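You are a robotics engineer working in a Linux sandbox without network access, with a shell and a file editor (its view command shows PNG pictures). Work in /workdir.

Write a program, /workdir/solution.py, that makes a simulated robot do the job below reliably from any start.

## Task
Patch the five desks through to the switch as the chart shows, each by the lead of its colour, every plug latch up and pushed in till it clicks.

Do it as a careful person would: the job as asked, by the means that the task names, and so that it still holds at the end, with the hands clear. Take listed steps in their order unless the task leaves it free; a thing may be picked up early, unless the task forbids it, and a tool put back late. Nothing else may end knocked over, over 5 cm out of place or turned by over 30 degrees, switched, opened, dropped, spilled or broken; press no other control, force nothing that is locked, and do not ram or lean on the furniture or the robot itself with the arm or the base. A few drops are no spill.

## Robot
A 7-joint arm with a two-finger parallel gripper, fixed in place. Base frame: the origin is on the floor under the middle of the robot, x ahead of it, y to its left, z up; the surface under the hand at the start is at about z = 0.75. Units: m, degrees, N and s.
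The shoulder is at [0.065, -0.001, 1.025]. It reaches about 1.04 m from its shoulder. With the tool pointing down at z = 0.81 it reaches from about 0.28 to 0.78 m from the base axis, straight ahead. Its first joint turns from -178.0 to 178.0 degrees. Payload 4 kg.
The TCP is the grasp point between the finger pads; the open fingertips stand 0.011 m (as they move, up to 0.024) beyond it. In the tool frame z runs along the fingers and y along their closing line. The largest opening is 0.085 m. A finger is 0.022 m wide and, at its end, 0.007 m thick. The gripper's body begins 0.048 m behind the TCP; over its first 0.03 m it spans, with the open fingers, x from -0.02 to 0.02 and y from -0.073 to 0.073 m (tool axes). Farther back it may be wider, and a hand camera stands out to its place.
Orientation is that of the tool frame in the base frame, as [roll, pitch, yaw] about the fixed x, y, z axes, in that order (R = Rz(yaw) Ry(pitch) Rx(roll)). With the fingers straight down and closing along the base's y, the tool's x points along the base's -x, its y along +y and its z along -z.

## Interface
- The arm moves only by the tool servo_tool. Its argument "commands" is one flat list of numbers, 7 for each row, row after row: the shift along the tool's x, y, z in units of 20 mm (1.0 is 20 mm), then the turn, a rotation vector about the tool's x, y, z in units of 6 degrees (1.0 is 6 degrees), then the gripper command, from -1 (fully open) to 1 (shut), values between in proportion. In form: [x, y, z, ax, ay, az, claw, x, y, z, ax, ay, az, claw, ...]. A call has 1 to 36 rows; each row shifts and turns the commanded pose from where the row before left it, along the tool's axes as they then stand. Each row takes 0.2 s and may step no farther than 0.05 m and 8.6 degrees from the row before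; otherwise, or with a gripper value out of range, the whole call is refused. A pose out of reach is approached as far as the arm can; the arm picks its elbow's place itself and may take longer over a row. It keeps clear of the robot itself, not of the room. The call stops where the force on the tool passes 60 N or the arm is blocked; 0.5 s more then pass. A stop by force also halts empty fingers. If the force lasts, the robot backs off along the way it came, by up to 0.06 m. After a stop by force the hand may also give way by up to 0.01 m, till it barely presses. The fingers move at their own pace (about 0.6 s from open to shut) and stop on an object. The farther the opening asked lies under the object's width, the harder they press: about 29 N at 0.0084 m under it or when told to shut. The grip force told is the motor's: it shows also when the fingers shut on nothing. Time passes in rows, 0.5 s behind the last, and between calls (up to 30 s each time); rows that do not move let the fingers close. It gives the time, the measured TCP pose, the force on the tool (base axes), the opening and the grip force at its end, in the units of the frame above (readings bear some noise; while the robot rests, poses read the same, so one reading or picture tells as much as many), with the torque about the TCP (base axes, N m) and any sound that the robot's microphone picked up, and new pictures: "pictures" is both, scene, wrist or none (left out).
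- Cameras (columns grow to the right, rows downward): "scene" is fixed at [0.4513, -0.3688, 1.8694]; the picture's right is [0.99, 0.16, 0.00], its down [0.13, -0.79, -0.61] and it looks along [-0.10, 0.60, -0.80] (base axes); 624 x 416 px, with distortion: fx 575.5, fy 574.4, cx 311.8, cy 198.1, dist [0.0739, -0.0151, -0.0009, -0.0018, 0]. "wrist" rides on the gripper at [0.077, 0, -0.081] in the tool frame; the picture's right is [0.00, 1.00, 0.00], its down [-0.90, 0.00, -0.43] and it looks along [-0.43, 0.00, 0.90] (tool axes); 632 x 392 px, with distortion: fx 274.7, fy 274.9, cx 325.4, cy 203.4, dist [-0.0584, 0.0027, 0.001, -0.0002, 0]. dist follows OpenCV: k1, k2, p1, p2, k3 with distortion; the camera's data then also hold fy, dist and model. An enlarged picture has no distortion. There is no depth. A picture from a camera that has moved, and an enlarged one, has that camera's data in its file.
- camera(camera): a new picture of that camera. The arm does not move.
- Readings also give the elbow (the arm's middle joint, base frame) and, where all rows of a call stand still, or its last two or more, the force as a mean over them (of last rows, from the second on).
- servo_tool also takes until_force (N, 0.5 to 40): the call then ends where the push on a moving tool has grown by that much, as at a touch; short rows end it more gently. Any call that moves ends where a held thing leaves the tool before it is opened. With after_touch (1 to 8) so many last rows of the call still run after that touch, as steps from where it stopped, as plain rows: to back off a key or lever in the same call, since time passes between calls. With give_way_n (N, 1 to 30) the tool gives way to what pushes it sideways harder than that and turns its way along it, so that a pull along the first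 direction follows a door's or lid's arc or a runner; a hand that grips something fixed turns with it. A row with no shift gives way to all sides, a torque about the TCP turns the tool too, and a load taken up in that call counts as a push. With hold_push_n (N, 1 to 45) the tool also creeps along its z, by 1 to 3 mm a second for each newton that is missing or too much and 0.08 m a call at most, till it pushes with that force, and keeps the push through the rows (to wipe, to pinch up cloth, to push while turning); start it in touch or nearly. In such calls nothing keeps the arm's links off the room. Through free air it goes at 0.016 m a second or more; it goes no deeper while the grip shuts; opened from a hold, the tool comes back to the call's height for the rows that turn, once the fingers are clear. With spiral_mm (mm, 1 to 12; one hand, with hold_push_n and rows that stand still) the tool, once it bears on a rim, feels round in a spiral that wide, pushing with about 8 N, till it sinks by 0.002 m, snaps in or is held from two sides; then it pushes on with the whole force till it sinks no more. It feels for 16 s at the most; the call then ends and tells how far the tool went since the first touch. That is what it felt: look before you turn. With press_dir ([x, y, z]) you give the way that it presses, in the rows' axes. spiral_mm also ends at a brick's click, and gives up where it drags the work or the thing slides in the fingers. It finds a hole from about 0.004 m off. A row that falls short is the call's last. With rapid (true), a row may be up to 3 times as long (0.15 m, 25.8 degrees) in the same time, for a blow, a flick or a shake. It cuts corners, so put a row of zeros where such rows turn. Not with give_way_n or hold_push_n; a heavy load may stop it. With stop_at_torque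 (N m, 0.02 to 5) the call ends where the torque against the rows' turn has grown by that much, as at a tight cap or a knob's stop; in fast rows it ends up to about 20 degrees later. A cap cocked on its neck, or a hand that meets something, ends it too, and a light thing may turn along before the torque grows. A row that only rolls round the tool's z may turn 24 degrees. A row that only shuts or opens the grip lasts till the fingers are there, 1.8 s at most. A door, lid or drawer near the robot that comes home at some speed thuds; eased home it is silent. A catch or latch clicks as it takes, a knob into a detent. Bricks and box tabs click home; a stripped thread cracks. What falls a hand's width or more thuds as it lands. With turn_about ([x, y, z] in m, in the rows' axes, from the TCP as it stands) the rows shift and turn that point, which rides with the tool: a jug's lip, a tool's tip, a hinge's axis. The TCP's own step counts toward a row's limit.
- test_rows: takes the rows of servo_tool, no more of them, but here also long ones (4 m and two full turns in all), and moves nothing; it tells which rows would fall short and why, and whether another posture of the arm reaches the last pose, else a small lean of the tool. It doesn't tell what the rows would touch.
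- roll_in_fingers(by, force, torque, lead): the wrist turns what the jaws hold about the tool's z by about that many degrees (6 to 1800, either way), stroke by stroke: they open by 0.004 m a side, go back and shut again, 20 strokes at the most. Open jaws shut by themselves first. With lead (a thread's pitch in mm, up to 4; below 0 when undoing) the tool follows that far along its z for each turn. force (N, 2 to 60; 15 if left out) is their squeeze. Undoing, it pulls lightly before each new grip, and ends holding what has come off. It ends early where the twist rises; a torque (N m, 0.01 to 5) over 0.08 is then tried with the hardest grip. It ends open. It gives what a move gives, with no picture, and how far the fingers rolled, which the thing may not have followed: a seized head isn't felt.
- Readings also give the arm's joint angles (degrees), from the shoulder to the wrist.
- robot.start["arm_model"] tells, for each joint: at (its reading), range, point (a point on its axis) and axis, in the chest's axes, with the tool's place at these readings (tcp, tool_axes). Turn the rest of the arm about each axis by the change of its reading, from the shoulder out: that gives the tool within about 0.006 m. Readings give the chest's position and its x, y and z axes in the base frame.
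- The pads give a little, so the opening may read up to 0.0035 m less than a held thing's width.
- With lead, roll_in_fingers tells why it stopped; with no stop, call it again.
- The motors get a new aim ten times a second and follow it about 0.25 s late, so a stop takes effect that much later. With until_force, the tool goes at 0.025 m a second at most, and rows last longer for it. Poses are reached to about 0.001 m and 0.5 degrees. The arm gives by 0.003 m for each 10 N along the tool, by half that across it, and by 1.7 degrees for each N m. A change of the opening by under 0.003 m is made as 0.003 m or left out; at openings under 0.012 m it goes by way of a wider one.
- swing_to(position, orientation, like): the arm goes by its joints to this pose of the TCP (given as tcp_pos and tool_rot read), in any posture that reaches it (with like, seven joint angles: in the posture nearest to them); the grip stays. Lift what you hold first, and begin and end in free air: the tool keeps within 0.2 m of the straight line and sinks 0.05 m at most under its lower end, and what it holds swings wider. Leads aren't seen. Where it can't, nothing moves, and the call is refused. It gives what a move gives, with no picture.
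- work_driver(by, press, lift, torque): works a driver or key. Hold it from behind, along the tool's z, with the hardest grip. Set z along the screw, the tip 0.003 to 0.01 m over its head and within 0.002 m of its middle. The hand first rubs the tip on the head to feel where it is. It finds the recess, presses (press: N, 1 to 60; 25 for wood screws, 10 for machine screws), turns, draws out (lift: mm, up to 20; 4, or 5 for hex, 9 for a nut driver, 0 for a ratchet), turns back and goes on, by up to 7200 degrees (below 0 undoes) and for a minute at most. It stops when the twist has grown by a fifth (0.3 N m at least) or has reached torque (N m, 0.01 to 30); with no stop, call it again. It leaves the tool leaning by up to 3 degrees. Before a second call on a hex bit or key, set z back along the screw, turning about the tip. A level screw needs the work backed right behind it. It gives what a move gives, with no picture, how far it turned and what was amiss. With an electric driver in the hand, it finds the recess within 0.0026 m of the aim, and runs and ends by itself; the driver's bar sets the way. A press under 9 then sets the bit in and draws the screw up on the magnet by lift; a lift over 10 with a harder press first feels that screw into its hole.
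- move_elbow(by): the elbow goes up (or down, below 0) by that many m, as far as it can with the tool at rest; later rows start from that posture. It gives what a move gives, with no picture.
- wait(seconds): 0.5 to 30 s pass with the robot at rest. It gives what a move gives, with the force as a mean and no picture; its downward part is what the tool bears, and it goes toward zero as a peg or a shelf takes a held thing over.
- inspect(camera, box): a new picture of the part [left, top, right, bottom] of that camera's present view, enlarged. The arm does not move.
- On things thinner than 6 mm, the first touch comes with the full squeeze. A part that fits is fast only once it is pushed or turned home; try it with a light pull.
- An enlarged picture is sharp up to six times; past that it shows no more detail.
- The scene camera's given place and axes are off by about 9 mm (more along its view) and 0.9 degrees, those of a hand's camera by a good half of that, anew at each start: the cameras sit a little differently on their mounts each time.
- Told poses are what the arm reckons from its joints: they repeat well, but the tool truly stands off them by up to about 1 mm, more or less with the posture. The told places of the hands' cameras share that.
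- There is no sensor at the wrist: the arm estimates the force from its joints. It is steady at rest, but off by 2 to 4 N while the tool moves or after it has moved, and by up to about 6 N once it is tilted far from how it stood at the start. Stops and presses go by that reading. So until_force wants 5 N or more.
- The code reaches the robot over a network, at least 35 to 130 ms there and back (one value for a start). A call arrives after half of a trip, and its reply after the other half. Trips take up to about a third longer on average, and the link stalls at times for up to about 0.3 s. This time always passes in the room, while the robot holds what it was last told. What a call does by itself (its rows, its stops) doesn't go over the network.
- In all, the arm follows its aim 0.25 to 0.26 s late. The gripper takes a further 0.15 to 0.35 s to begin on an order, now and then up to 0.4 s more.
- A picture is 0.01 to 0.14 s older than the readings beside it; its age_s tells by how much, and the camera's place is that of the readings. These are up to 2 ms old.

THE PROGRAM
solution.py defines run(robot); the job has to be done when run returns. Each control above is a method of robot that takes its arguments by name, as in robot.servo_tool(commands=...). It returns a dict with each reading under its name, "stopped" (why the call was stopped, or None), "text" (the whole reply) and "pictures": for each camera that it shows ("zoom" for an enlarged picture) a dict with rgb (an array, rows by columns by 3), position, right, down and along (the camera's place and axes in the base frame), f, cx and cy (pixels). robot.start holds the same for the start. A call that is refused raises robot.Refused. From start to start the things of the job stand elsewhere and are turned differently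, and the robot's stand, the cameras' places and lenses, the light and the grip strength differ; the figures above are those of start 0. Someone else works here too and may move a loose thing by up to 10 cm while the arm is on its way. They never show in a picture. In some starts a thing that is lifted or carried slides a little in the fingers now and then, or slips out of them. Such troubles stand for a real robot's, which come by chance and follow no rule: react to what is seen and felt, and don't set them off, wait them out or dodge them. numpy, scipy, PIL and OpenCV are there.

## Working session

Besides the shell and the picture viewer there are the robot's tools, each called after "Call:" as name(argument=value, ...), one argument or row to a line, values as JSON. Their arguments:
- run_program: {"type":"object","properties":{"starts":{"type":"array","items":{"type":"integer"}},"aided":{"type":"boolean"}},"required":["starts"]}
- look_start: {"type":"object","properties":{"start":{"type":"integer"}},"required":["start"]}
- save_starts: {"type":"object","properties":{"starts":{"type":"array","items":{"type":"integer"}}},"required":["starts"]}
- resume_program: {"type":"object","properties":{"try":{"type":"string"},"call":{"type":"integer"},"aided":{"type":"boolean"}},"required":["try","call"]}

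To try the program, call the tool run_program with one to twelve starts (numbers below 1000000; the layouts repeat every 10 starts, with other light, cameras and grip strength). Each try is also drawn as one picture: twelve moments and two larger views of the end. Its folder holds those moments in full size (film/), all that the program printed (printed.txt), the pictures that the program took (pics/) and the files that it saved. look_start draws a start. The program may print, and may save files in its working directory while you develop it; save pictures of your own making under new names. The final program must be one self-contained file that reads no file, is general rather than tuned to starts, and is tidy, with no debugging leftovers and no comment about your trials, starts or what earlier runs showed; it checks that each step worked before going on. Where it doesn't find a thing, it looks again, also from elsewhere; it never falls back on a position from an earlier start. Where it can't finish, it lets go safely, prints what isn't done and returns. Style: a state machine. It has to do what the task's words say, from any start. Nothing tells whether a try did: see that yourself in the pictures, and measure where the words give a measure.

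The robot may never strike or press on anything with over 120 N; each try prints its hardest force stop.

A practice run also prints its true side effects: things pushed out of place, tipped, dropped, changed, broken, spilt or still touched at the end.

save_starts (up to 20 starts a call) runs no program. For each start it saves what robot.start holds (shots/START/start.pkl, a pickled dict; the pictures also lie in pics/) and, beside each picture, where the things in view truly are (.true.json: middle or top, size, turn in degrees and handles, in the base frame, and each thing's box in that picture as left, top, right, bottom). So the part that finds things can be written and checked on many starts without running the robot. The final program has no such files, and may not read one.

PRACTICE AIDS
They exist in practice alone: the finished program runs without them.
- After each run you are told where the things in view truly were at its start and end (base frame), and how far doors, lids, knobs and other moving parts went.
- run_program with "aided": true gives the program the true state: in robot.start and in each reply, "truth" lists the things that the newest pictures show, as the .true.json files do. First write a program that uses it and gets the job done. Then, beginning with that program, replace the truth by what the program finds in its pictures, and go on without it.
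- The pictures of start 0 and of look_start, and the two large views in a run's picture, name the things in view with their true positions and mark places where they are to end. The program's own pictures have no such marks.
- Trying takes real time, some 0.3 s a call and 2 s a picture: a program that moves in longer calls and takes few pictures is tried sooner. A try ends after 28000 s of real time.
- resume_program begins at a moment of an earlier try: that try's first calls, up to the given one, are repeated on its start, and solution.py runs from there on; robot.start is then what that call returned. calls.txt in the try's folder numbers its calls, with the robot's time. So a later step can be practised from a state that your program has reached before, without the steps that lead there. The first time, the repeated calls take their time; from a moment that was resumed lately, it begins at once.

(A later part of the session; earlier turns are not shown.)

Call:
run_program(
  starts=[1,11,21,31,9,19,29,39,6,16,26,36],
  aided=true,
)

```text
start 1: the program ran to its end; ended at 345 s after 222 calls; force stops 0; side effects: none; picture: runs/013_start1/film.png
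truly, at the start (base frame, m): yellow patch lead middle [0.483, 0.253, 0.754]; yellow plug middle [0.414, 0.399, 0.756], turned 16.0 degrees; yellow plug middle [0.454, 0.41, 0.756], turned 16.0 degrees; blue patch lead middle [0.61, 0.191, 0.753]; blue plug middle [0.484, 0.293, 0.756], turned 44.0 degrees; blue plug middle [0.514, 0.322, 0.756], turned 44.0 degrees; red patch lead middle [0.318, 0.61, 0.754]; red plug middle [0.416, 0.478, 0.756], turned -143.0 degrees; red plug middle [0.44, 0.51, 0.756], turned -135.0 degrees; green patch lead middle [0.246, 0.644, 0.754]; green plug middle [0.28, 0.49, 0.756], turned -155.0 degrees; green plug middle [0.347, 0.511, 0.756], turned -141.0 degrees; orange patch lead middle [0.226, 0.466, 0.753]; orange plug middle [0.292, 0.318, 0.756], turned -149.0 degrees; orange plug middle [0.327, 0.34, 0.756], turned -148.0 degrees
truly, at the end (base frame, m): yellow patch lead middle [0.359, 0.45, 0.779]; yellow plug middle [0.334, 0.657, 0.78], turned -43.0 degrees; yellow plug middle [0.572, 0.418, 0.78], turned -47.0 degrees; blue patch lead middle [0.608, 0.191, 0.753]; blue plug middle [0.471, 0.279, 0.756], turned 54.0 degrees; blue plug middle [0.515, 0.326, 0.756], turned 42.0 degrees; red patch lead middle [0.414, 0.389, 0.764]; red plug middle [0.626, 0.365, 0.78], turned -46.0 degrees; red plug middle [0.387, 0.603, 0.78], turned -43.0 degrees; green patch lead middle [0.414, 0.392, 0.763]; green plug middle [0.414, 0.577, 0.78], turned -44.0 degrees; green plug middle [0.599, 0.391, 0.78], turned -45.0 degrees; orange patch lead middle [0.217, 0.459, 0.753]; orange plug middle [0.285, 0.315, 0.756], turned -145.0 degrees; orange plug middle [0.301, 0.322, 0.756], turned -158.0 degrees
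[149] t=240 INSPECT green lead in 010 P3(0.4146,0.3449,0.7561 y0.0 p0.0 r0.0 s0.78)
    [151] near P3(0.4125,0.3467,0.7560 y2.1 p-0.2 r0.2 s0.34) notch -0.0044 covered True G(gap22 roll0 run30)
        truth-est [ 1.6 -0.9 -0.1] yaw 0.9 tilt 90 q [  16   46  -44   86 -146  -62  -68]
    [154] touched -0.0006
    [156] shut 0.0140 [-0.0019 -0.0025 -0.0001]
    [160] carried [-0.6 -3.   2.7] 0.0140
    [161] align P3(0.3868,0.5531,0.7886 y44.4 p-12.1 r0.2 s0.28) [1.3 2.2 8.2] True [0.  0.4 0.2] -0.0053
        truth-est [  8.2  -3.  -11.4] yaw -1.5 tilt 90 q [  42   66  -48   58 -135  -72  -38]
    [163] met -0.0087
    [164] ENTER -> ENTER
    [166] met 0.0002
   [167] STOP stopped in row 10: it sank and bears again, or is held from two sides; the commanded pose is now the measured 
    [167] spiral 0.0054
    [168] pressed 17 0.0057 [-13.9  -4.1   4.7] 
    [169] pressed 24 0.0057 [-13.4  -2.3   4.7] 
    [170] pressed 31 0.0058 [-13.4  -2.5   4.7] 
    [171] pressed 38 0.0058 [-13.4  -2.4   4.6] 
    [176] seat P3(0.4047,0.5678,0.7801 y45.2 p0.3 r-0.1 s0.80) [-8.8  0.2  0. ]
    [176] RELEASE -> REGRIP
    [179] REGRIP -> PUSH
    [180] pressed 17 0.0072 [-16.2  -0.8   7.1] 
    [181] pressed 24 0.0123 [-17.3  -1.7   7. ] snap
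    [182] home 0.0137 [-22.2  -2.6   7.8]
    [187] seat P3(0.4101,0.5740,0.7801 y44.5 p-0.0 r0.2 s0.80) [-0.5827  0.8451  0.0313]
   [189] STOP stopped in row 9: the arm was blocked; the commanded pose is now the measured one
[192] t=303 INSPECT green lead in 3 P3(0.3947,0.3111,0.7561 y-50.0 p0.0 r0.0 s0.93)
    [194] near P3(0.3939,0.3129,0.7564 y-53.1 p-0.0 r0.2 s0.79) notch 0.0019 covered False G(gap22 roll0 run0)
        truth-est [ 0.5 -0.6  1.6] yaw 0.1 tilt 89 q [  13   38  -37   99 -154  -52 -110]
    [197] touched 0.0037
    [199] shut 0.0140 [-0.0005  0.0004  0.0043]
    [201] via True [-1.3 -1.3  1.8] [-172.8 -171.1  269.9]
    [203] via True [-0.4 -1.7  3.1] [ -99.6 -262.2  269. ]
    [206] carried [-1.6 -1.4  2.1] 0.0140
    [208] align P3(0.5730,0.3670,0.7818 y44.3 p-1.8 r-0.1 s0.71) [0.7 0.7 2.1] True [-0.   0.5 -0.4] 0.0013
        truth-est [ 0.4 -1.4  0. ] yaw 0.1 tilt 92 q [  16   66  -50   60 -133  -72  -16]
    [210] met 0.0069
    [211] pressed 17 0.0133 [-12.1   0.6   6.8] snap
    [212] home 0.0135 [-16.8   0.1   8.3]
    [217] seat P3(0.5959,0.3888,0.7801 y44.3 p-0.1 r-0.2 s0.80) [-0.3052  0.3811  0.0109]
[222] t=344 DONE green lead in 3 P3(0.5959,0.3888,0.7801 y44.3 p-0.1 r-0.2 s0.80)
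time 344.5 calls 222

start 11: the program ran to its end; ended at 396 s after 243 calls; force stops 0; side effects: none; picture: runs/013_start11/film.png
truly, at the start (base frame, m): yellow patch lead middle [0.483, 0.253, 0.754]; yellow plug middle [0.414, 0.399, 0.756], turned 16.0 degrees; yellow plug middle [0.454, 0.41, 0.756], turned 16.0 degrees; blue patch lead middle [0.61, 0.191, 0.753]; blue plug middle [0.484, 0.293, 0.756], turned 44.0 degrees; blue plug middle [0.514, 0.322, 0.756], turned 44.0 degrees; red patch lead middle [0.318, 0.61, 0.754]; red plug middle [0.416, 0.478, 0.756], turned -143.0 degrees; red plug middle [0.44, 0.51, 0.756], turned -135.0 degrees; green patch lead middle [0.246, 0.644, 0.754]; green plug middle [0.28, 0.49, 0.756], turned -155.0 degrees; green plug middle [0.346, 0.51, 0.756], turned -142.0 degrees; orange patch lead middle [0.226, 0.466, 0.753]; orange plug middle [0.292, 0.318, 0.756], turned -149.0 degrees; orange plug middle [0.327, 0.34, 0.756], turned -148.0 degrees
truly, at the end (base frame, m): yellow patch lead middle [0.346, 0.478, 0.768]; yellow plug middle [0.333, 0.657, 0.78], turned -45.0 degrees; yellow plug middle [0.572, 0.418, 0.78], turned -46.0 degrees; blue patch lead middle [0.61, 0.191, 0.753]; blue plug middle [0.484, 0.293, 0.756], turned 44.0 degrees; blue plug middle [0.514, 0.322, 0.756], turned 44.0 degrees; red patch lead middle [0.422, 0.452, 0.775]; red plug middle [0.626, 0.365, 0.78], turned -47.0 degrees; red plug middle [0.387, 0.603, 0.78], turned -44.0 degrees; green patch lead middle [0.256, 0.407, 0.703]; green plug middle [0.414, 0.576, 0.78], turned 136.0 degrees; green plug middle [0.209, 0.349, 0.473], turned 37.0 degrees; orange patch lead middle [0.226, 0.465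, 0.753]; orange plug middle [0.292, 0.318, 0.756], turned -148.0 degrees; orange plug middle [0.334, 0.344, 0.756], turned -145.0 degrees
 p-0.2 r0.2 s0.69) [ 0.3265  0.2611 -0.1511] True [ 0.   0.4 -0.1] 0.0008
        truth-est [-0.4 -0.5  0.7] yaw 0.0 tilt 90 q [  56   71  -46   43 -137  -78  -40]
    [147] met 0.0007
   [148] STOP stopped in row 10: it sank and bears again, or is held from two sides; the commanded pose is now the measured 
    [148] spiral 0.0074
    [149] pressed 17 0.0075 [-13.5  -3.    3.3] 
    [150] pressed 24 0.0078 [-20.9  -4.4   5.1] 
    [151] pressed 31 0.0102 [-24.6  -4.    3.6] 
    [152] pressed 38 0.0137 [-17.1  -3.5   3.4] snap
    [153] home 0.0137 [-17.7  -3.6   3.8]
    [158] seat P0(0.3306,0.6551,0.7800 y45.5 p-0.0 r0.3 s0.81) [0.316  0.4768 0.0115]
[163] t=270 INSPECT green lead in 010 P3(0.4464,0.2514,0.7559 y-55.0 p0.0 r0.0 s0.93)
    [165] near P3(0.4466,0.2517,0.7561 y-52.5 p0.2 r0.5 s0.83) notch 0.0001 covered False G(gap22 roll0 run0)
        truth-est [ 0.5 -0.3 -0.1] yaw -179.5 tilt 90 q [   4   37  -35  100 -154  -52 -106]
    [168] touched -0.0005
    [170] shut 0.0140 [ 0.0007 -0.0034  0.0002]
    [173] carried [-3.2  2.2  4.9] 0.0140
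    [174] align P3(0.3878,0.5505,0.7793 y44.9 p-0.4 r-0.0 s0.52) [ 0.12    0.0258 -0.4383] True [ 0.   0.5 -0.2] 0.0000
        truth-est [ 0.2 -0.5  0.7] yaw -180.0 tilt 90 q [  41   67  -50   57 -132  -74  -38]
    [176] met 0.0081
    [177] pressed 17 0.0138 [-17.3  -2.5   8.1] 
    [178] pressed 24 0.0138 [-23.3  -2.7   9.6] 
    [179] pressed 31 0.0139 [-29.9  -4.2  10.3] 
    [180] pressed 38 0.0140 [-35.4  -0.3   9.3] 
    [185] seat P3(0.4113,0.5743,0.7800 y45.7 p0.1 r0.5 s0.85) [0.2804 0.2803 0.0142]
    [185] RELEASE -> REGRIP
    [187] REGRIP -> RELEASE
    [191] seat P3(0.4111,0.5745,0.7800 y45.7 p-0.1 r0.3 s0.84) [0.2671 0.5701 0.0071]
[196] t=318 TOW green lead in 3 P3(0.1982,0.3600,0.7559 y-133.9 p0.0 r0.0 s0.00)
    [196] tow [0.2248 0.3928 0.7744] 6 [0.2831 0.4068 0.7744] -173.2509
    [203] touched -0.0002 shut 0.0028
[211] t=344 TOW green lead in 3 P3(0.1967,0.3598,0.7559 y-128.4 p0.0 r0.0 s0.00)
    [211] tow [0.2146 0.3889 0.7744] 6 [0.2731 0.4019 0.7744] -183.2816
    [217] touched -0.0003 shut 0.0028
[225] t=368 TOW green lead in 3 P3(0.1931,0.3614,0.7559 y-127.9 p0.0 r0.0 s0.00)
    [225] tow [0.2196 0.3968 0.7744] 6 [0.2787 0.4072 0.7744] -180.0598
    [231] touched -0.0003 shut 0.0032
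[239] t=393 TOW green lead in 3 P3(0.1916,0.3651,0.7559 y-132.4 p0.0 r0.0 s0.00)
    [239] tow None
[243] t=396 DONE green lead in 3 P3(0.1916,0.3651,0.7559 y-132.4 p0.0 r0.0 s0.00)
time 395.6 calls 243

start 21: the program ran to its end; ended at 444 s after 278 calls; force stops 0; side effects: none; picture: runs/013_start21/film.png
truly, at the start (base frame, m): yellow patch lead middle [0.483, 0.253, 0.754]; yellow plug middle [0.414, 0.399, 0.756], turned 16.0 degrees; yellow plug middle [0.454, 0.41, 0.756], turned 16.0 degrees; blue patch lead middle [0.61, 0.191, 0.753]; blue plug middle [0.484, 0.293, 0.756], turned 44.0 degrees; blue plug middle [0.514, 0.322, 0.756], turned 44.0 degrees; red patch lead middle [0.318, 0.61, 0.754]; red plug middle [0.416, 0.478, 0.756], turned -143.0 degrees; red plug middle [0.44, 0.51, 0.756], turned -135.0 degrees; green patch lead middle [0.246, 0.644, 0.754]; green plug middle [0.28, 0.49, 0.756], turned -155.0 degrees; green plug middle [0.347, 0.511, 0.756], turned -141.0 degrees; orange patch lead middle [0.226, 0.466, 0.753]; orange plug middle [0.292, 0.318, 0.756], turned -149.0 degrees; orange plug middle [0.327, 0.34, 0.756], turned -148.0 degrees
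truly, at the end (base frame, m): yellow patch lead middle [0.355, 0.445, 0.761]; yellow plug middle [0.333, 0.657, 0.78], turned -45.0 degrees; yellow plug middle [0.572, 0.418, 0.78], turned -46.0 degrees; blue patch lead middle [0.608, 0.19, 0.753]; blue plug middle [0.466, 0.275, 0.756], turned 56.0 degrees; blue plug middle [0.515, 0.322, 0.756], turned 43.0 degrees; red patch lead middle [0.421, 0.4, 0.762]; red plug middle [0.626, 0.365, 0.78], turned -47.0 degrees; red plug middle [0.387, 0.603, 0.78], turned -43.0 degrees; green patch lead middle [0.429, 0.376, 0.767]; green plug middle [0.599, 0.391, 0.78], turned -45.0 degrees; green plug middle [0.414, 0.576, 0.78], turned -43.0 degrees; orange patch lead middle [0.228, 0.447, 0.753]; orange plug middle [0.261, 0.29, 0.756], turned -164.0 degrees; orange plug middle [0.28, 0.3, 0.756], turned 174.0 degrees
[192] align P3(0.3883,0.5503,0.7797 y45.3 p-0.6 r0.2 s0.52) [ 0.0852  0.0845 -0.8892] True [ 0.   0.  -0.4] 0.0008
        truth-est [-0.7  0.7  0.2] yaw -0.2 tilt 90 q [  42   66  -48   57 -135  -73  -37]
    [194] met 0.0089
    [195] pressed 17 0.0137 [-16.7  -3.2   5.5] snap
    [196] home 0.0137 [-16.7  -3.2   5.5]
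    [201] seat P3(0.4119,0.5736,0.7801 y46.3 p0.1 r0.2 s0.79) [ 0.0167 -0.178   0.0163]
[206] t=327 INSPECT green lead in 3 P3(0.3002,0.3491,0.7561 y-65.0 p0.0 r0.0 s0.90)
    [208] near P3(0.3010,0.3495,0.7563 y-61.6 p-0.0 r-0.2 s0.71) notch 0.0021 covered False G(gap22 roll-0 run48)
        truth-est [ 0.5 -1.3 -0.3] yaw -0.4 tilt 90 q [  29   30  -29  109 -160  -46 -134]
    [211] touched -0.0003
    [213] shut 0.0104 [-0.0008  0.0005  0.0024]
    [214] GRIP -> CHOOSE
[219] t=354 INSPECT green lead in 3 P3(0.3089,0.3095,0.7561 y-80.0 p0.0 r0.0 s0.94)
    [221] near P3(0.3101,0.3080,0.7562 y-79.5 p0.0 r-0.3 s0.69) notch 0.0021 covered False None
        truth-est [-0.  -0.8 -0.2] yaw 0.5 tilt 90 q [  26   26  -27  116 -163  -42 -142]
    [221] INSPECT -> TOW
    [221] tow [0.3152 0.4571 0.7746] 8 [0.311  0.537  0.7746] 55.0139
    [228] touched -0.0004 shut 0.0041
[237] t=386 INSPECT green lead in 3 P3(0.2902,0.3901,0.7561 y-85.0 p0.0 r0.0 s0.95)
    [239] near P3(0.2917,0.3885,0.7563 y-83.6 p-0.1 r-0.0 s0.80) notch 0.0020 covered False G(gap22 roll0 run0)
        truth-est [ 0.6 -0.2 -0.3] yaw -0.4 tilt 90 q [  38   30  -25  107 -163  -46 -157]
    [243] touched 0.0038
    [245] shut 0.0141 [0.0004 0.0005 0.0042]
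    [247] via True [-0.4 -0.4  1.9] [-192.4  -43.4  219.9]
    [249] via True [-1.9 -1.6  1.5] [-170.1  -59.8  439.2]
    [251] via True [-1.2  2.2  2.2] [-139.3 -289.4  379.3]
    [253] via True [-1.   1.1  1.7] [ -89.8 -439.4  218.9]
    [255] via True [-1.8  1.6  2.1] [ -69.9 -489.3   89.7]
    [258] carried [-2.1 -1.   0.9] 0.0141
    [260] align P3(0.5754,0.3663,0.7846 y45.0 p2.4 r0.0 s0.60) [ 1.7 -0.1  4.2] True [-0.  -0.2  0. ] 0.0014
        truth-est [ 3.6  0.8 -4.3] yaw -0.2 tilt 90 q [  18   64  -45   60 -138  -71  -13]
    [262] met -0.0041
    [263] ENTER -> ENTER
    [265] met 0.0082
    [266] pressed 17 0.0093 [-17.1   0.5   5. ] 
    [267] pressed 24 0.0142 [-23.3   0.    6.2] snap
    [268] home 0.0143 [-23.1   0.    6.3]
    [273] seat P3(0.5966,0.3879,0.7801 y45.2 p-0.2 r-0.1 s0.80) [-0.3244  0.0688  0.0151]
[278] t=443 DONE green lead in 3 P3(0.5966,0.3879,0.7801 y45.2 p-0.2 r-0.1 s0.80)
time 443.3 calls 278

start 31: the program ran to its end; ended at 366 s after 234 calls; force stops 0; side effects: none; picture: runs/013_start31/film.png
truly, at the start (base frame, m): yellow patch lead middle [0.483, 0.253, 0.754]; yellow plug middle [0.414, 0.399, 0.756], turned 16.0 degrees; yellow plug middle [0.454, 0.41, 0.756], turned 16.0 degrees; blue patch lead middle [0.61, 0.191, 0.753]; blue plug middle [0.484, 0.293, 0.756], turned 44.0 degrees; blue plug middle [0.514, 0.322, 0.756], turned 44.0 degrees; red patch lead middle [0.318, 0.61, 0.754]; red plug middle [0.416, 0.478, 0.756], turned -143.0 degrees; red plug middle [0.44, 0.51, 0.756], turned -135.0 degrees; green patch lead middle [0.246, 0.644, 0.754]; green plug middle [0.347, 0.511, 0.756], turned -141.0 degrees; orange plug middle [0.327, 0.34, 0.756], turned -148.0 degrees
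truly, at the end (base frame, m): yellow patch lead middle [0.354, 0.441, 0.763]; yellow plug middle [0.334, 0.657, 0.78], turned -44.0 degrees; yellow plug middle [0.572, 0.418, 0.78], turned -47.0 degrees; blue patch lead middle [0.608, 0.191, 0.753]; blue plug middle [0.48, 0.292, 0.756], turned 44.0 degrees; blue plug middle [0.517, 0.324, 0.756], turned 40.0 degrees; red patch lead middle [0.425, 0.417, 0.771]; red plug middle [0.626, 0.364, 0.78], turned -45.0 degrees; red plug middle [0.387, 0.604, 0.78], turned -45.0 degrees; green patch lead middle [0.401, 0.383, 0.763]; green plug middle [0.599, 0.391, 0.78], turned -45.0 degrees; green plug middle [0.414, 0.577, 0.78], turned -45.0 degrees; orange patch lead middle [0.25, 0.465, 0.753]; orange plug middle [0.297, 0.31, 0.756], turned -145.0 degrees; orange plug middle [0.411, 0.387, 0.756], turned -120.0 degrees
.0002
    [153] shut 0.0144 [ 0.0009 -0.0003  0.    ]
    [156] via True [-0.1 -1.8  0.6] [-68.8 490.7  88.4]
    [159] carried [ 0.6  1.  -0.3] 0.0141
    [161] align P0(0.3093,0.6320,0.7824 y43.9 p-0.5 r0.1 s0.59) [ 0.6 -0.5  3.9] True [-0.   0.1 -0.4] 0.0008
        truth-est [ 4.4  0.2 -3.5] yaw -0.9 tilt 90 q [  55   70  -47   46 -135  -77  -43]
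    [163] met -0.0059
    [164] ENTER -> ENTER
    [166] met 0.0087
    [167] pressed 17 0.0143 [-16.7  -4.5   5.4] snap
    [168] home 0.0143 [-16.5  -4.3   5.4]
    [173] seat P0(0.3308,0.6547,0.7796 y44.4 p-0.2 r0.1 s0.80) [-0.742   0.7307  0.0095]
[178] t=281 INSPECT green lead in 010 P3(0.3606,0.4312,0.7556 y-80.0 p0.0 r0.0 s0.95)
    [180] near P3(0.3604,0.4286,0.7557 y-80.7 p0.0 r-0.0 s0.77) notch 0.0019 covered False G(gap22 roll-0 run0)
        truth-est [-0.4 -0.9  1.3] yaw 0.7 tilt 88 q [  35   38  -27   93 -160  -54 -149]
    [183] touched -0.0003
    [185] shut 0.0141 [ 0.0015 -0.0026  0.001 ]
    [188] carried [-0.8  1.2  0.7] 0.0141
    [189] align P3(0.3882,0.5502,0.7792 y44.0 p1.1 r0.1 s0.57) [ 0.121   0.0936 -0.1365] True [-0.   0.4 -0.3] 0.0006
        truth-est [-1.4 -0.   1.8] yaw -0.6 tilt 88 q [  41   67  -50   57 -133  -73  -38]
    [191] met 0.0077
    [192] pressed 17 0.0091 [-16.8  -3.8   3.8] 
    [193] pressed 24 0.0116 [-25.5  -3.9   4.8] 
    [194] pressed 31 0.0145 [-30.4  -5.    5.7] snap
    [195] home 0.0145 [-31.2  -4.6   5.9]
    [200] seat P3(0.4115,0.5740,0.7796 y44.3 p-0.0 r-0.1 s0.81) [-0.0839  0.6444  0.0225]
[205] t=324 INSPECT green lead in 3 P3(0.3224,0.4215,0.7556 y-70.0 p0.0 r0.0 s0.92)
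    [207] near P3(0.3223,0.4207,0.7557 y-66.9 p-0.1 r0.0 s0.78) notch 0.0021 covered False G(gap19 roll0 run0)
        truth-est [-0.2 -0.8  0.3] yaw -0.1 tilt 90 q [  35   37  -30   96 -158  -52 -143]
    [211] touched -0.0002
    [213] shut 0.0141 [-0.0008  0.0012  0.0008]
    [215] via True [ 0.7774  0.0749 -0.4   ] [ -71.2 -490.2   90.7]
    [218] carried [-0.1  1.1 -0.4] 0.0141
    [220] align P3(0.5735,0.3659,0.7793 y44.5 p-0.5 r-0.1 s0.72) [ 0.2544  0.2498 -0.242 ] True [-0.   0.4 -0.4] 0.0009
        truth-est [0.1 0.4 0.6] yaw -0.0 tilt 90 q [  16   66  -50   61 -132  -72  -16]
    [222] met 0.0083
    [223] pressed 17 0.0135 [-16.1   0.3   5. ] snap
    [224] home 0.0135 [-18.2   0.8   5.5]
    [229] seat P3(0.5963,0.3885,0.7796 y44.1 p-0.1 r-0.2 s0.80) [-0.4  1.   0. ]
[234] t=365 DONE green lead in 3 P3(0.5963,0.3885,0.7796 y44.1 p-0.1 r-0.2 s0.80)
time 365.3 calls 234

start 9: the program ran to its end; ended at 356 s after 202 calls; force stops 0; side effects: none; picture: runs/013_start9/film.png
truly, at the start (base frame, m): yellow patch lead middle [0.625, -0.08, 0.753]; yellow plug middle [0.57, 0.064, 0.756], turned 28.0 degrees; yellow plug middle [0.608, 0.084, 0.756], turned 28.0 degrees; blue patch lead middle [0.35, -0.108, 0.75]; blue plug middle [0.407, 0.044, 0.756], turned -28.0 degrees; blue plug middle [0.444, 0.024, 0.756], turned -28.0 degrees; red patch lead middle [0.64, 0.338, 0.753]; red plug middle [0.607, 0.187, 0.756], turned 161.0 degrees; red plug middle [0.647, 0.174, 0.756], turned 161.0 degrees; green patch lead middle [0.503, 0.298, 0.753]; green plug middle [0.499, 0.136, 0.756], turned -174.0 degrees; green plug middle [0.541, 0.141, 0.756], turned -174.0 degrees; orange patch lead middle [0.421, 0.335, 0.753];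 orange plug middle [0.419, 0.174, 0.756], turned -173.0 degrees; orange plug middle [0.461, 0.179, 0.756], turned -173.0 degrees
truly, at the end (base frame, m): yellow patch lead middle [0.597, -0.104, 0.758]; yellow plug middle [0.572, 0.051, 0.756], turned 23.0 degrees; yellow plug middle [0.65, -0.009, 0.78], turned -90.0 degrees; blue patch lead middle [0.35, -0.108, 0.75]; blue plug middle [0.407, 0.044, 0.756], turned -28.0 degrees; blue plug middle [0.444, 0.024, 0.756], turned -28.0 degrees; red patch lead middle [0.541, 0.078, 0.767]; red plug middle [0.651, -0.085, 0.78], turned -90.0 degrees; red plug middle [0.65, 0.253, 0.78], turned -88.0 degrees; green patch lead middle [0.513, 0.266, 0.753]; green plug middle [0.5, 0.104, 0.756], turned -174.0 degrees; green plug middle [0.542, 0.107, 0.756], turned -177.0 degrees; orange patch lead middle [0.421, 0.335, 0.753]; orange plug middle [0.419, 0.174, 0.756], turned -173.0 degrees; orange plug middle [0.461, 0.179, 0.756], turned -173.0 degrees
8.1 p0.0 r0.0 s0.00)
        truth-est [-118.8   56.8    0.5] yaw 123.1 tilt 90 q [  15   64  -72   73 -120  -82  111]
    [127] INSPECT -> TOW
    [127] tow [0.5586 0.4145 0.774 ] 7 [0.6275 0.4023 0.774 ] 152.3869
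    [133] touched 0.0033 shut 0.0016
[139] t=248 INSPECT red lead in 4 P2(0.6348,0.3571,0.7555 y-30.0 p0.0 r0.0 s0.79)
    [141] near P2(0.6335,0.3639,0.7556 y-25.1 p-0.1 r0.2 s0.78) notch 0.0020 covered False G(gap22 roll0 run0)
        truth-est [ 0.5 -1.2  0.4] yaw 0.1 tilt 88 q [  23   69  -30   26 -152  -88  -66]
    [145] touched -0.0008
    [147] shut 0.0140 [ 0.0003  0.0005 -0.    ]
    [149] via True [-0.8008  0.093  -0.3   ] [  3.9 109.1 228.8]
    [151] via True [-0.5956 -0.5053 -0.4   ] [-100.3 -338.8  239.8]
    [154] carried [-0.6009  0.0947  0.3   ] 0.0140
    [156] align P2(0.6155,-0.0837,0.7625 y-1.0 p-4.5 r0.2 s0.52) [-0.4  0.5 -1.9] True [ 0.   0.7 -0.3] 0.0009
        truth-est [-1.2 -1.3  1.3] yaw -0.6 tilt 93 q [ -28   56  -38   80 -142  -56  -19]
    [158] met -0.0005
    [159] spiral -0.0004
    [160] ENTER -> ALIGN
    [161] align P2(0.6194,-0.0812,0.7803 y-0.8 p-1.0 r-0.6 s0.62) [ 0.0664 -0.0067 -0.3875] True [-0.  -0.1 -0.3] 0.0009
        truth-est [-2.3 -1.8  1.7] yaw 0.3 tilt 90 q [ -26   58  -39   73 -144  -66  -17]
    [163] met 0.0066
    [164] pressed 17 0.0073 [-17.3  -0.5   1.8] 
    [165] pressed 24 0.0086 [-23.8  -0.    3.5] 
    [166] pressed 31 0.0146 [-30.1  -0.7   3.7] snap
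    [167] home 0.0150 [-29.9  -0.8   3.8]
    [172] seat P2(0.6477,-0.0837,0.7795 y-1.0 p-0.1 r-0.4 s0.65) [-0.1494  0.4516  0.0043]
[177] t=318 INSPECT yellow lead in 2 P0(0.6122,0.0753,0.7555 y115.0 p0.0 r0.0 s0.95)
    [179] near P0(0.6109,0.0812,0.7556 y117.0 p-0.1 r-0.2 s0.78) notch 0.0021 covered False G(gap22 roll0 run0)
        truth-est [-0.1  1.3  0.4] yaw 1.0 tilt 90 q [ -18   59  -66   79 -126  -76   65]
    [182] touched -0.0002
    [184] shut 0.0140 [-0.0009 -0.0009  0.0008]
    [187] carried [-2.2  1.2  0.4] 0.0140
    [188] align P0(0.6157,-0.0073,0.7791 y-0.8 p-0.6 r-0.1 s0.57) [ 0.1562  0.1033 -0.1994] True [-0.   0.6 -1.3] 0.0008
        truth-est [-0.5 -1.7  0.9] yaw 0.7 tilt 90 q [ -21   54  -39   81 -143  -58  -27]
    [190] met 0.0080
    [191] pressed 17 0.0123 [-16.   -0.9   5.2] snap
    [192] home 0.0123 [-18.   -1.5   5.8]
    [197] seat P0(0.6475,-0.0077,0.7795 y-0.5 p-0.1 r-0.1 s0.79) [-1.   0.5  0. ]
[202] t=356 DONE yellow lead in 2 P0(0.6475,-0.0077,0.7795 y-0.5 p-0.1 r-0.1 s0.79)
time 355.9 calls 202

start 19: the program ran to its end; ended at 351 s after 222 calls; force stops 0; side effects: none; picture: runs/013_start19/film.png
truly, at the start (base frame, m): yellow patch lead middle [0.625, -0.08, 0.753]; yellow plug middle [0.57, 0.064, 0.756], turned 28.0 degrees; yellow plug middle [0.608, 0.084, 0.756], turned 28.0 degrees; blue patch lead middle [0.35, -0.108, 0.75]; blue plug middle [0.407, 0.044, 0.756], turned -28.0 degrees; blue plug middle [0.444, 0.024, 0.756], turned -28.0 degrees; red patch lead middle [0.64, 0.338, 0.753]; red plug middle [0.607, 0.187, 0.756], turned 161.0 degrees; red plug middle [0.647, 0.174, 0.756], turned 161.0 degrees; green patch lead middle [0.503, 0.298, 0.753]; green plug middle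 [0.499, 0.136, 0.756], turned -174.0 degrees; green plug middle [0.541, 0.141, 0.756], turned -174.0 degrees; orange patch lead middle [0.421, 0.335, 0.753]; orange plug middle [0.419, 0.174, 0.756], turned -173.0 degrees; orange plug middle [0.461, 0.179, 0.756], turned -173.0 degrees
truly, at the end (base frame, m): yellow patch lead middle [0.514, 0.162, 0.767]; yellow plug middle [0.65, 0.329, 0.78], turned -89.0 degrees; yellow plug middle [0.65, -0.008, 0.78], turned -92.0 degrees; blue patch lead middle [0.351, -0.107, 0.75]; blue plug middle [0.403, 0.046, 0.756], turned -25.0 degrees; blue plug middle [0.444, 0.025, 0.756], turned -28.0 degrees; red patch lead middle [0.515, 0.082, 0.767]; red plug middle [0.65, -0.085, 0.78], turned -91.0 degrees; red plug middle [0.65, 0.253, 0.78], turned -89.0 degrees; green patch lead middle [0.504, 0.089, 0.767]; green plug middle [0.65, -0.047, 0.781], turned -90.0 degrees; green plug middle [0.65, 0.215, 0.78], turned -90.0 degrees; orange patch lead middle [0.423, 0.333, 0.753]; orange plug middle [0.44, 0.172, 0.756], turned -166.0 degrees; orange plug middle [0.461, 0.179, 0.756], turned -173.0 degrees
.1] [-49.5  54.9 220.5]
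    [144] via True [-0.3 -1.4  1.1] [-150.1  100.8  379.9]
    [146] via True [-1.9 -2.9  1. ] [-89.9 408.4  90.4]
    [149] carried [-2.8 -0.9 -0.1] 0.0140
    [151] align P0(0.6149,0.3285,0.7788 y-0.1 p-0.2 r-0.1 s0.65) [-0.0398  0.5549 -0.8122] True [-0.   0.4 -0.7] 0.0011
        truth-est [-0.8  0.5  0.2] yaw 0.5 tilt 90 q [  17   64  -38   56 -144  -70  -50]
    [153] met 0.0065
    [154] pressed 17 0.0119 [-13.1  -4.9   3.7] snap
    [155] home 0.0134 [-18.5  -6.9   6.2]
    [160] seat P0(0.6471,0.3289,0.7800 y0.4 p0.1 r0.1 s0.80) [-0.3346  0.5866  0.0049]
[165] t=271 INSPECT green lead in 010 P3(0.5438,0.1377,0.7560 y-80.0 p0.0 r0.0 s0.93)
    [167] near P3(0.5426,0.1374,0.7562 y-83.2 p0.0 r0.0 s0.78) notch 0.0021 covered False G(gap22 roll0 run0)
        truth-est [-0.6 -1.  -0.1] yaw 0.2 tilt 90 q [  -7   40  -28   90 -158  -56 -109]
    [170] touched -0.0000
    [172] shut 0.0140 [0.0003 0.0005 0.0012]
    [175] carried [-2.  -2.3  0.1] 0.0140
    [176] align P3(0.6153,0.2148,0.7792 y-0.7 p-0.9 r-0.1 s0.63) [ 0.293   0.2708 -0.7228] True [-0.   0.2 -0.3] 0.0010
        truth-est [-1.2  0.2  0.8] yaw -0.6 tilt 90 q [   2   60  -43   70 -139  -65  -47]
    [178] met 0.0096
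    [179] pressed 17 0.0140 [-17.8  -4.7   5. ] snap
    [180] home 0.0140 [-17.7  -5.6   5.1]
    [185] seat P3(0.6470,0.2149,0.7800 y-0.6 p-0.2 r-0.2 s0.78) [-0.0641  0.5788  0.014 ]
[190] t=306 INSPECT green lead in 3 P3(0.5018,0.1258,0.7560 y-80.0 p0.0 r0.0 s0.91)
    [192] near P3(0.5011,0.1264,0.7559 y-80.3 p0.1 r-0.1 s0.78) notch 0.0022 covered False G(gap22 roll0 run0)
        truth-est [-0.5 -0.6  0.1] yaw 0.3 tilt 90 q [  -9   36  -30   99 -159  -51 -109]
    [195] touched -0.0001
    [197] shut 0.0140 [-0.0003  0.0006  0.0007]
    [199] via True [-1.8 -1.9 -1.1] [-123.6  -86.9  220.1]
    [201] via True [-2.1 -0.5 -0.2] [-150.7 -100.3  380. ]
    [203] via True [-0.8 -2.1  0.3] [ -89.1 -331.7   91. ]
    [206] carried [-2.  -2.   0.1] 0.0140
    [208] align P3(0.6153,-0.0475,0.7802 y-0.5 p-1.2 r0.1 s0.50) [ 0.3  0.4 -1. ] True [-0.   0.2 -0.5] 0.0013
        truth-est [-0.2  0.5  0.7] yaw 0.2 tilt 90 q [ -26   54  -39   81 -143  -57  -22]
    [210] met 0.0058
    [211] pressed 17 0.0131 [-11.9  -1.5   3. ] snap
    [212] home 0.0134 [-17.8  -2.    5.4]
    [217] seat P3(0.6467,-0.0470,0.7800 y-0.6 p-0.2 r-0.4 s0.79) [-0.1108  0.7059  0.013 ]
[222] t=350 DONE green lead in 3 P3(0.6467,-0.0470,0.7800 y-0.6 p-0.2 r-0.4 s0.79)
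time 350.2 calls 222

start 29: the program ran to its end; ended at 393 s after 249 calls; force stops 0; side effects: none; picture: runs/013_start29/film.png
truly, at the start (base frame, m): yellow patch lead middle [0.625, -0.08, 0.753]; yellow plug middle [0.57, 0.064, 0.756], turned 28.0 degrees; yellow plug middle [0.608, 0.084, 0.756], turned 28.0 degrees; blue patch lead middle [0.35, -0.108, 0.75]; blue plug middle [0.407, 0.044, 0.756], turned -28.0 degrees; blue plug middle [0.444, 0.024, 0.756], turned -28.0 degrees; red patch lead middle [0.64, 0.338, 0.753]; red plug middle [0.607, 0.187, 0.756], turned 161.0 degrees; red plug middle [0.647, 0.174, 0.756], turned 161.0 degrees; green patch lead middle [0.503, 0.298, 0.753]; green plug middle [0.499, 0.136, 0.756], turned -174.0 degrees; green plug middle [0.541, 0.141, 0.756], turned -174.0 degrees; orange patch lead middle [0.421, 0.335, 0.753]; orange plug middle [0.419, 0.174, 0.756], turned -173.0 degrees; orange plug middle [0.461, 0.179, 0.756], turned -173.0 degrees
truly, at the end (base frame, m): yellow patch lead middle [0.52, 0.168, 0.763]; yellow plug middle [0.65, 0.329, 0.78], turned -89.0 degrees; yellow plug middle [0.65, -0.008, 0.78], turned -91.0 degrees; blue patch lead middle [0.293, 0.087, 0.024]; blue plug middle [0.192, -0.035, 0.053], turned -35.0 degrees; blue plug middle [0.217, -0.05, 0.055], turned -39.0 degrees; red patch lead middle [0.514, 0.085, 0.762]; red plug middle [0.65, -0.084, 0.78], turned -92.0 degrees; red plug middle [0.65, 0.253, 0.78], turned -89.0 degrees; green patch lead middle [0.503, 0.084, 0.764]; green plug middle [0.649, -0.047, 0.781], turned -89.0 degrees; green plug middle [0.65, 0.215, 0.78], turned -89.0 degrees; orange patch lead middle [0.408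, 0.326, 0.753]; orange plug middle [0.376, 0.168, 0.756], turned 172.0 degrees; orange plug middle [0.392, 0.168, 0.756], turned 166.0 degrees
0.0002 0.0007]
    [184] carried [ 2.6 -0.  -0.2] 0.0140
    [185] align P3(0.6150,0.2161,0.7802 y0.3 p-0.4 r-0.0 s0.71) [ 0.364   0.0574 -0.5797] True [0.  0.  0.2] 0.0009
        truth-est [-0.9 -0.1 -0.3] yaw -0.3 tilt 90 q [   1   60  -45   71 -138  -65  -48]
    [187] met 0.0011
   [188] STOP stopped in row 10: it sank and bears again, or is held from two sides; the commanded pose is now the measured 
    [188] spiral 0.0119
    [189] pressed 17 0.0132 [-16.2  -3.3   2.2] snap
    [190] home 0.0140 [-17.   -3.6   2.4]
    [195] seat P3(0.6469,0.2155,0.7805 y0.2 p0.0 r-0.1 s0.80) [ 0.3741 -0.2162  0.027 ]
[200] t=321 INSPECT green lead in 3 P3(0.5008,0.1336,0.7565 y-80.0 p0.0 r0.0 s0.87)
    [202] near P3(0.5003,0.1333,0.7566 y-80.9 p-0.0 r-0.0 s0.78) notch 0.0019 covered False G(gap22 roll0 run0)
        truth-est [ 0.5 -0.  -0.6] yaw -0.1 tilt 90 q [  -9   36  -30   99 -158  -52 -111]
    [205] touched 0.0039
    [207] shut 0.0140 [0.0004 0.0005 0.0044]
    [209] via True [ 1.9 -0.6 -1.2] [-124.7  -79.1  219.8]
    [211] via True [ 1.4 -0.3 -1.1] [-169.6  -60.2  440. ]
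    [213] via True [ 1.4  0.3 -1.5] [-139.6 -289.8  379.3]
    [215] via True [ 2.1 -1.2 -1.2] [ -90.  -439.8  218.7]
    [217] via True [ 2.9 -0.3 -1.8] [ -70.2 -489.7   90.1]
    [220] carried [ 1.9  1.1 -1. ] 0.0140
    [222] align P3(0.6143,-0.0464,0.7803 y0.3 p-3.6 r-0.2 s0.78) [0.4072 0.3858 0.4286] True [0.  0.3 0.6] 0.0010
        truth-est [-0.3 -0.6 -0.6] yaw -0.2 tilt 93 q [ -25   54  -39   81 -143  -58  -22]
   [223] heard thud, thud [1.1, 0.3, -0.6]
    [224] met 0.0013
   [225] STOP stopped in row 10: it sank and bears again, or is held from two sides; the commanded pose is now the measured 
    [225] spiral 0.0086
    [226] pressed 17 0.0087 [-15.8  -0.9   5.1] thud, thud
    [227] pressed 24 0.0087 [-24.3  -0.5   6.6] thud, thud
    [228] pressed 31 0.0090 [-29.7   0.4   8.1] thud, thud
    [229] pressed 38 0.0094 [-31.2   3.    4.8] thud, thud
   [232] STOP stopped in row 3: the arm was blocked (hand on something outside); the commanded pose is now the measured one
    [234] seat P3(0.6423,-0.0467,0.7805 y1.0 p0.1 r0.1 s0.80) [-4.1 -0.3  0. ]
    [234] RELEASE -> REGRIP
    [237] REGRIP -> PUSH
    [238] pressed 17 0.0123 [-14.3  -0.1   3.7] snap
    [239] home 0.0127 [-16.3  -1.    4.1]
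    [244] seat P3(0.6454,-0.0468,0.7805 y0.6 p-0.1 r-0.1 s0.81) [-1.  -0.5  0. ]
[249] t=393 DONE green lead in 3 P3(0.6454,-0.0468,0.7805 y0.6 p-0.1 r-0.1 s0.81)
time 393.1 calls 249

start 39: the program ran to its end; ended at 379 s after 209 calls; force stops 0; side effects: none; picture: runs/013_start39/film.png
truly, at the start (base frame, m): yellow patch lead middle [0.625, -0.08, 0.753]; yellow plug middle [0.57, 0.064, 0.756], turned 28.0 degrees; yellow plug middle [0.608, 0.084, 0.756], turned 28.0 degrees; blue patch lead middle [0.35, -0.108, 0.75]; blue plug middle [0.407, 0.044, 0.756], turned -28.0 degrees; blue plug middle [0.444, 0.024, 0.756], turned -28.0 degrees; red patch lead middle [0.64, 0.338, 0.753]; red plug middle [0.607, 0.187, 0.756], turned 161.0 degrees; red plug middle [0.647, 0.174, 0.756], turned 161.0 degrees; green patch lead middle [0.503, 0.298, 0.753]; green plug middle [0.499, 0.136, 0.756], turned -174.0 degrees; green plug middle [0.541, 0.141, 0.756], turned -174.0 degrees; orange patch lead middle [0.421, 0.335, 0.753]; orange plug middle [0.419, 0.174, 0.756], turned -173.0 degrees; orange plug middle [0.461, 0.179, 0.756], turned -173.0 degrees
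truly, at the end (base frame, m): yellow patch lead middle [0.517, 0.169, 0.766]; yellow plug middle [0.65, 0.329, 0.781], turned -90.0 degrees; yellow plug middle [0.65, -0.008, 0.78], turned -91.0 degrees; blue patch lead middle [0.351, -0.095, 0.749]; blue plug middle [0.41, 0.064, 0.756], turned -26.0 degrees; blue plug middle [0.444, 0.026, 0.756], turned -24.0 degrees; red patch lead middle [0.54, 0.347, 0.758]; red plug middle [0.65, 0.254, 0.78], turned -92.0 degrees; red plug middle [0.653, 0.244, 0.756], turned -170.0 degrees; green patch lead middle [0.5, 0.292, 0.753]; green plug middle [0.491, 0.129, 0.756], turned -176.0 degrees; green plug middle [0.542, 0.136, 0.756], turned -174.0 degrees; orange patch lead middle [0.41, 0.332, 0.753]; orange plug middle [0.398, 0.173, 0.756], turned 178.0 degrees; orange plug middle [0.413, 0.173, 0.756], turned 175.0 degrees
12.3 p0.0 r0.0 s0.00)
        truth-est [33.8 -8.6  0.3] yaw -68.7 tilt 90 q [   8   63  -47   48 -139  -81  -53]
    [126] INSPECT -> TOW
    [126] tow [0.5848 0.2721 0.7742] 4 [0.5474 0.2863 0.7742] -21.8240
[136] t=262 INSPECT red lead in 4 P2(0.6171,0.2594,0.7557 y-4.2 p0.0 r0.0 s0.00)
        truth-est [ 33.1 -12.7   0.3] yaw -76.8 tilt 90 q [   8   64  -48   48 -138  -82  -46]
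    [138] INSPECT -> TOW
    [138] tow [0.572  0.2721 0.7742] 4 [0.5462 0.3026 0.7742] -48.0113
    [144] touched 0.0001 shut 0.0033
[153] t=288 INSPECT yellow lead in 2 P0(0.6113,0.0775,0.7557 y115.0 p0.0 r0.0 s0.93)
    [155] near P0(0.6098,0.0794,0.7558 y117.4 p0.0 r-0.4 s0.79) notch 0.0022 covered False G(gap22 roll0 run0)
        truth-est [ 1.  -0.5  0.2] yaw 0.6 tilt 90 q [ -20   63  -75   81 -119  -81   57]
    [159] touched -0.0002
    [161] shut 0.0139 [0.0012 0.0017 0.001 ]
    [164] carried [-0.9 -1.3 -0.5] 0.0139
    [165] align P0(0.6141,-0.0107,0.7791 y0.6 p0.3 r-0.0 s0.50) [ 0.1478 -0.2835  0.2403] True [-0.   0.1 -0.5] 0.0014
        truth-est [ 1.   0.7 -0. ] yaw -0.2 tilt 90 q [ -28   60  -54   81 -129  -64  -34]
    [167] met -0.0002
   [168] STOP stopped in row 10: it sank and bears again, or is held from two sides; the commanded pose is now the measured 
    [168] spiral 0.0129
    [169] pressed 17 0.0129 [-16.7  -1.3   3.2] snap
    [170] home 0.0129 [-16.8  -1.3   3.4]
    [175] seat P0(0.6461,-0.0094,0.7797 y0.5 p0.1 r0.1 s0.77) [-0.3741 -0.0421  0.0185]
[180] t=334 INSPECT yellow lead in 007 P0(0.5774,0.0435,0.7557 y65.0 p0.0 r0.0 s0.94)
    [182] near P0(0.5759,0.0442,0.7558 y66.7 p0.1 r0.0 s0.78) notch 0.0024 covered False G(gap22 roll0 run0)
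        truth-est [0.1 0.5 0.2] yaw 0.3 tilt 90 q [ -22   61  -69   79 -124  -78   17]
    [185] touched -0.0001
    [187] shut 0.0139 [ 0.0002 -0.001   0.0009]
    [189] via True [-1.2 -0.2 -0.1] [-71.6 489.6  89.2]
    [192] carried [-1.  -1.   0.5] 0.0139
    [194] align P0(0.6133,0.3283,0.7788 y0.5 p-0.7 r0.1 s0.48) [-0.0251 -0.1184 -0.5003] True [-0.   0.2 -0.4] 0.0010
        truth-est [-0.2  0.7  1.1] yaw -0.2 tilt 90 q [  12   68  -52   56 -131  -74  -55]
    [196] met 0.0063
    [197] pressed 17 0.0086 [-16.9  -6.6   5.8] 
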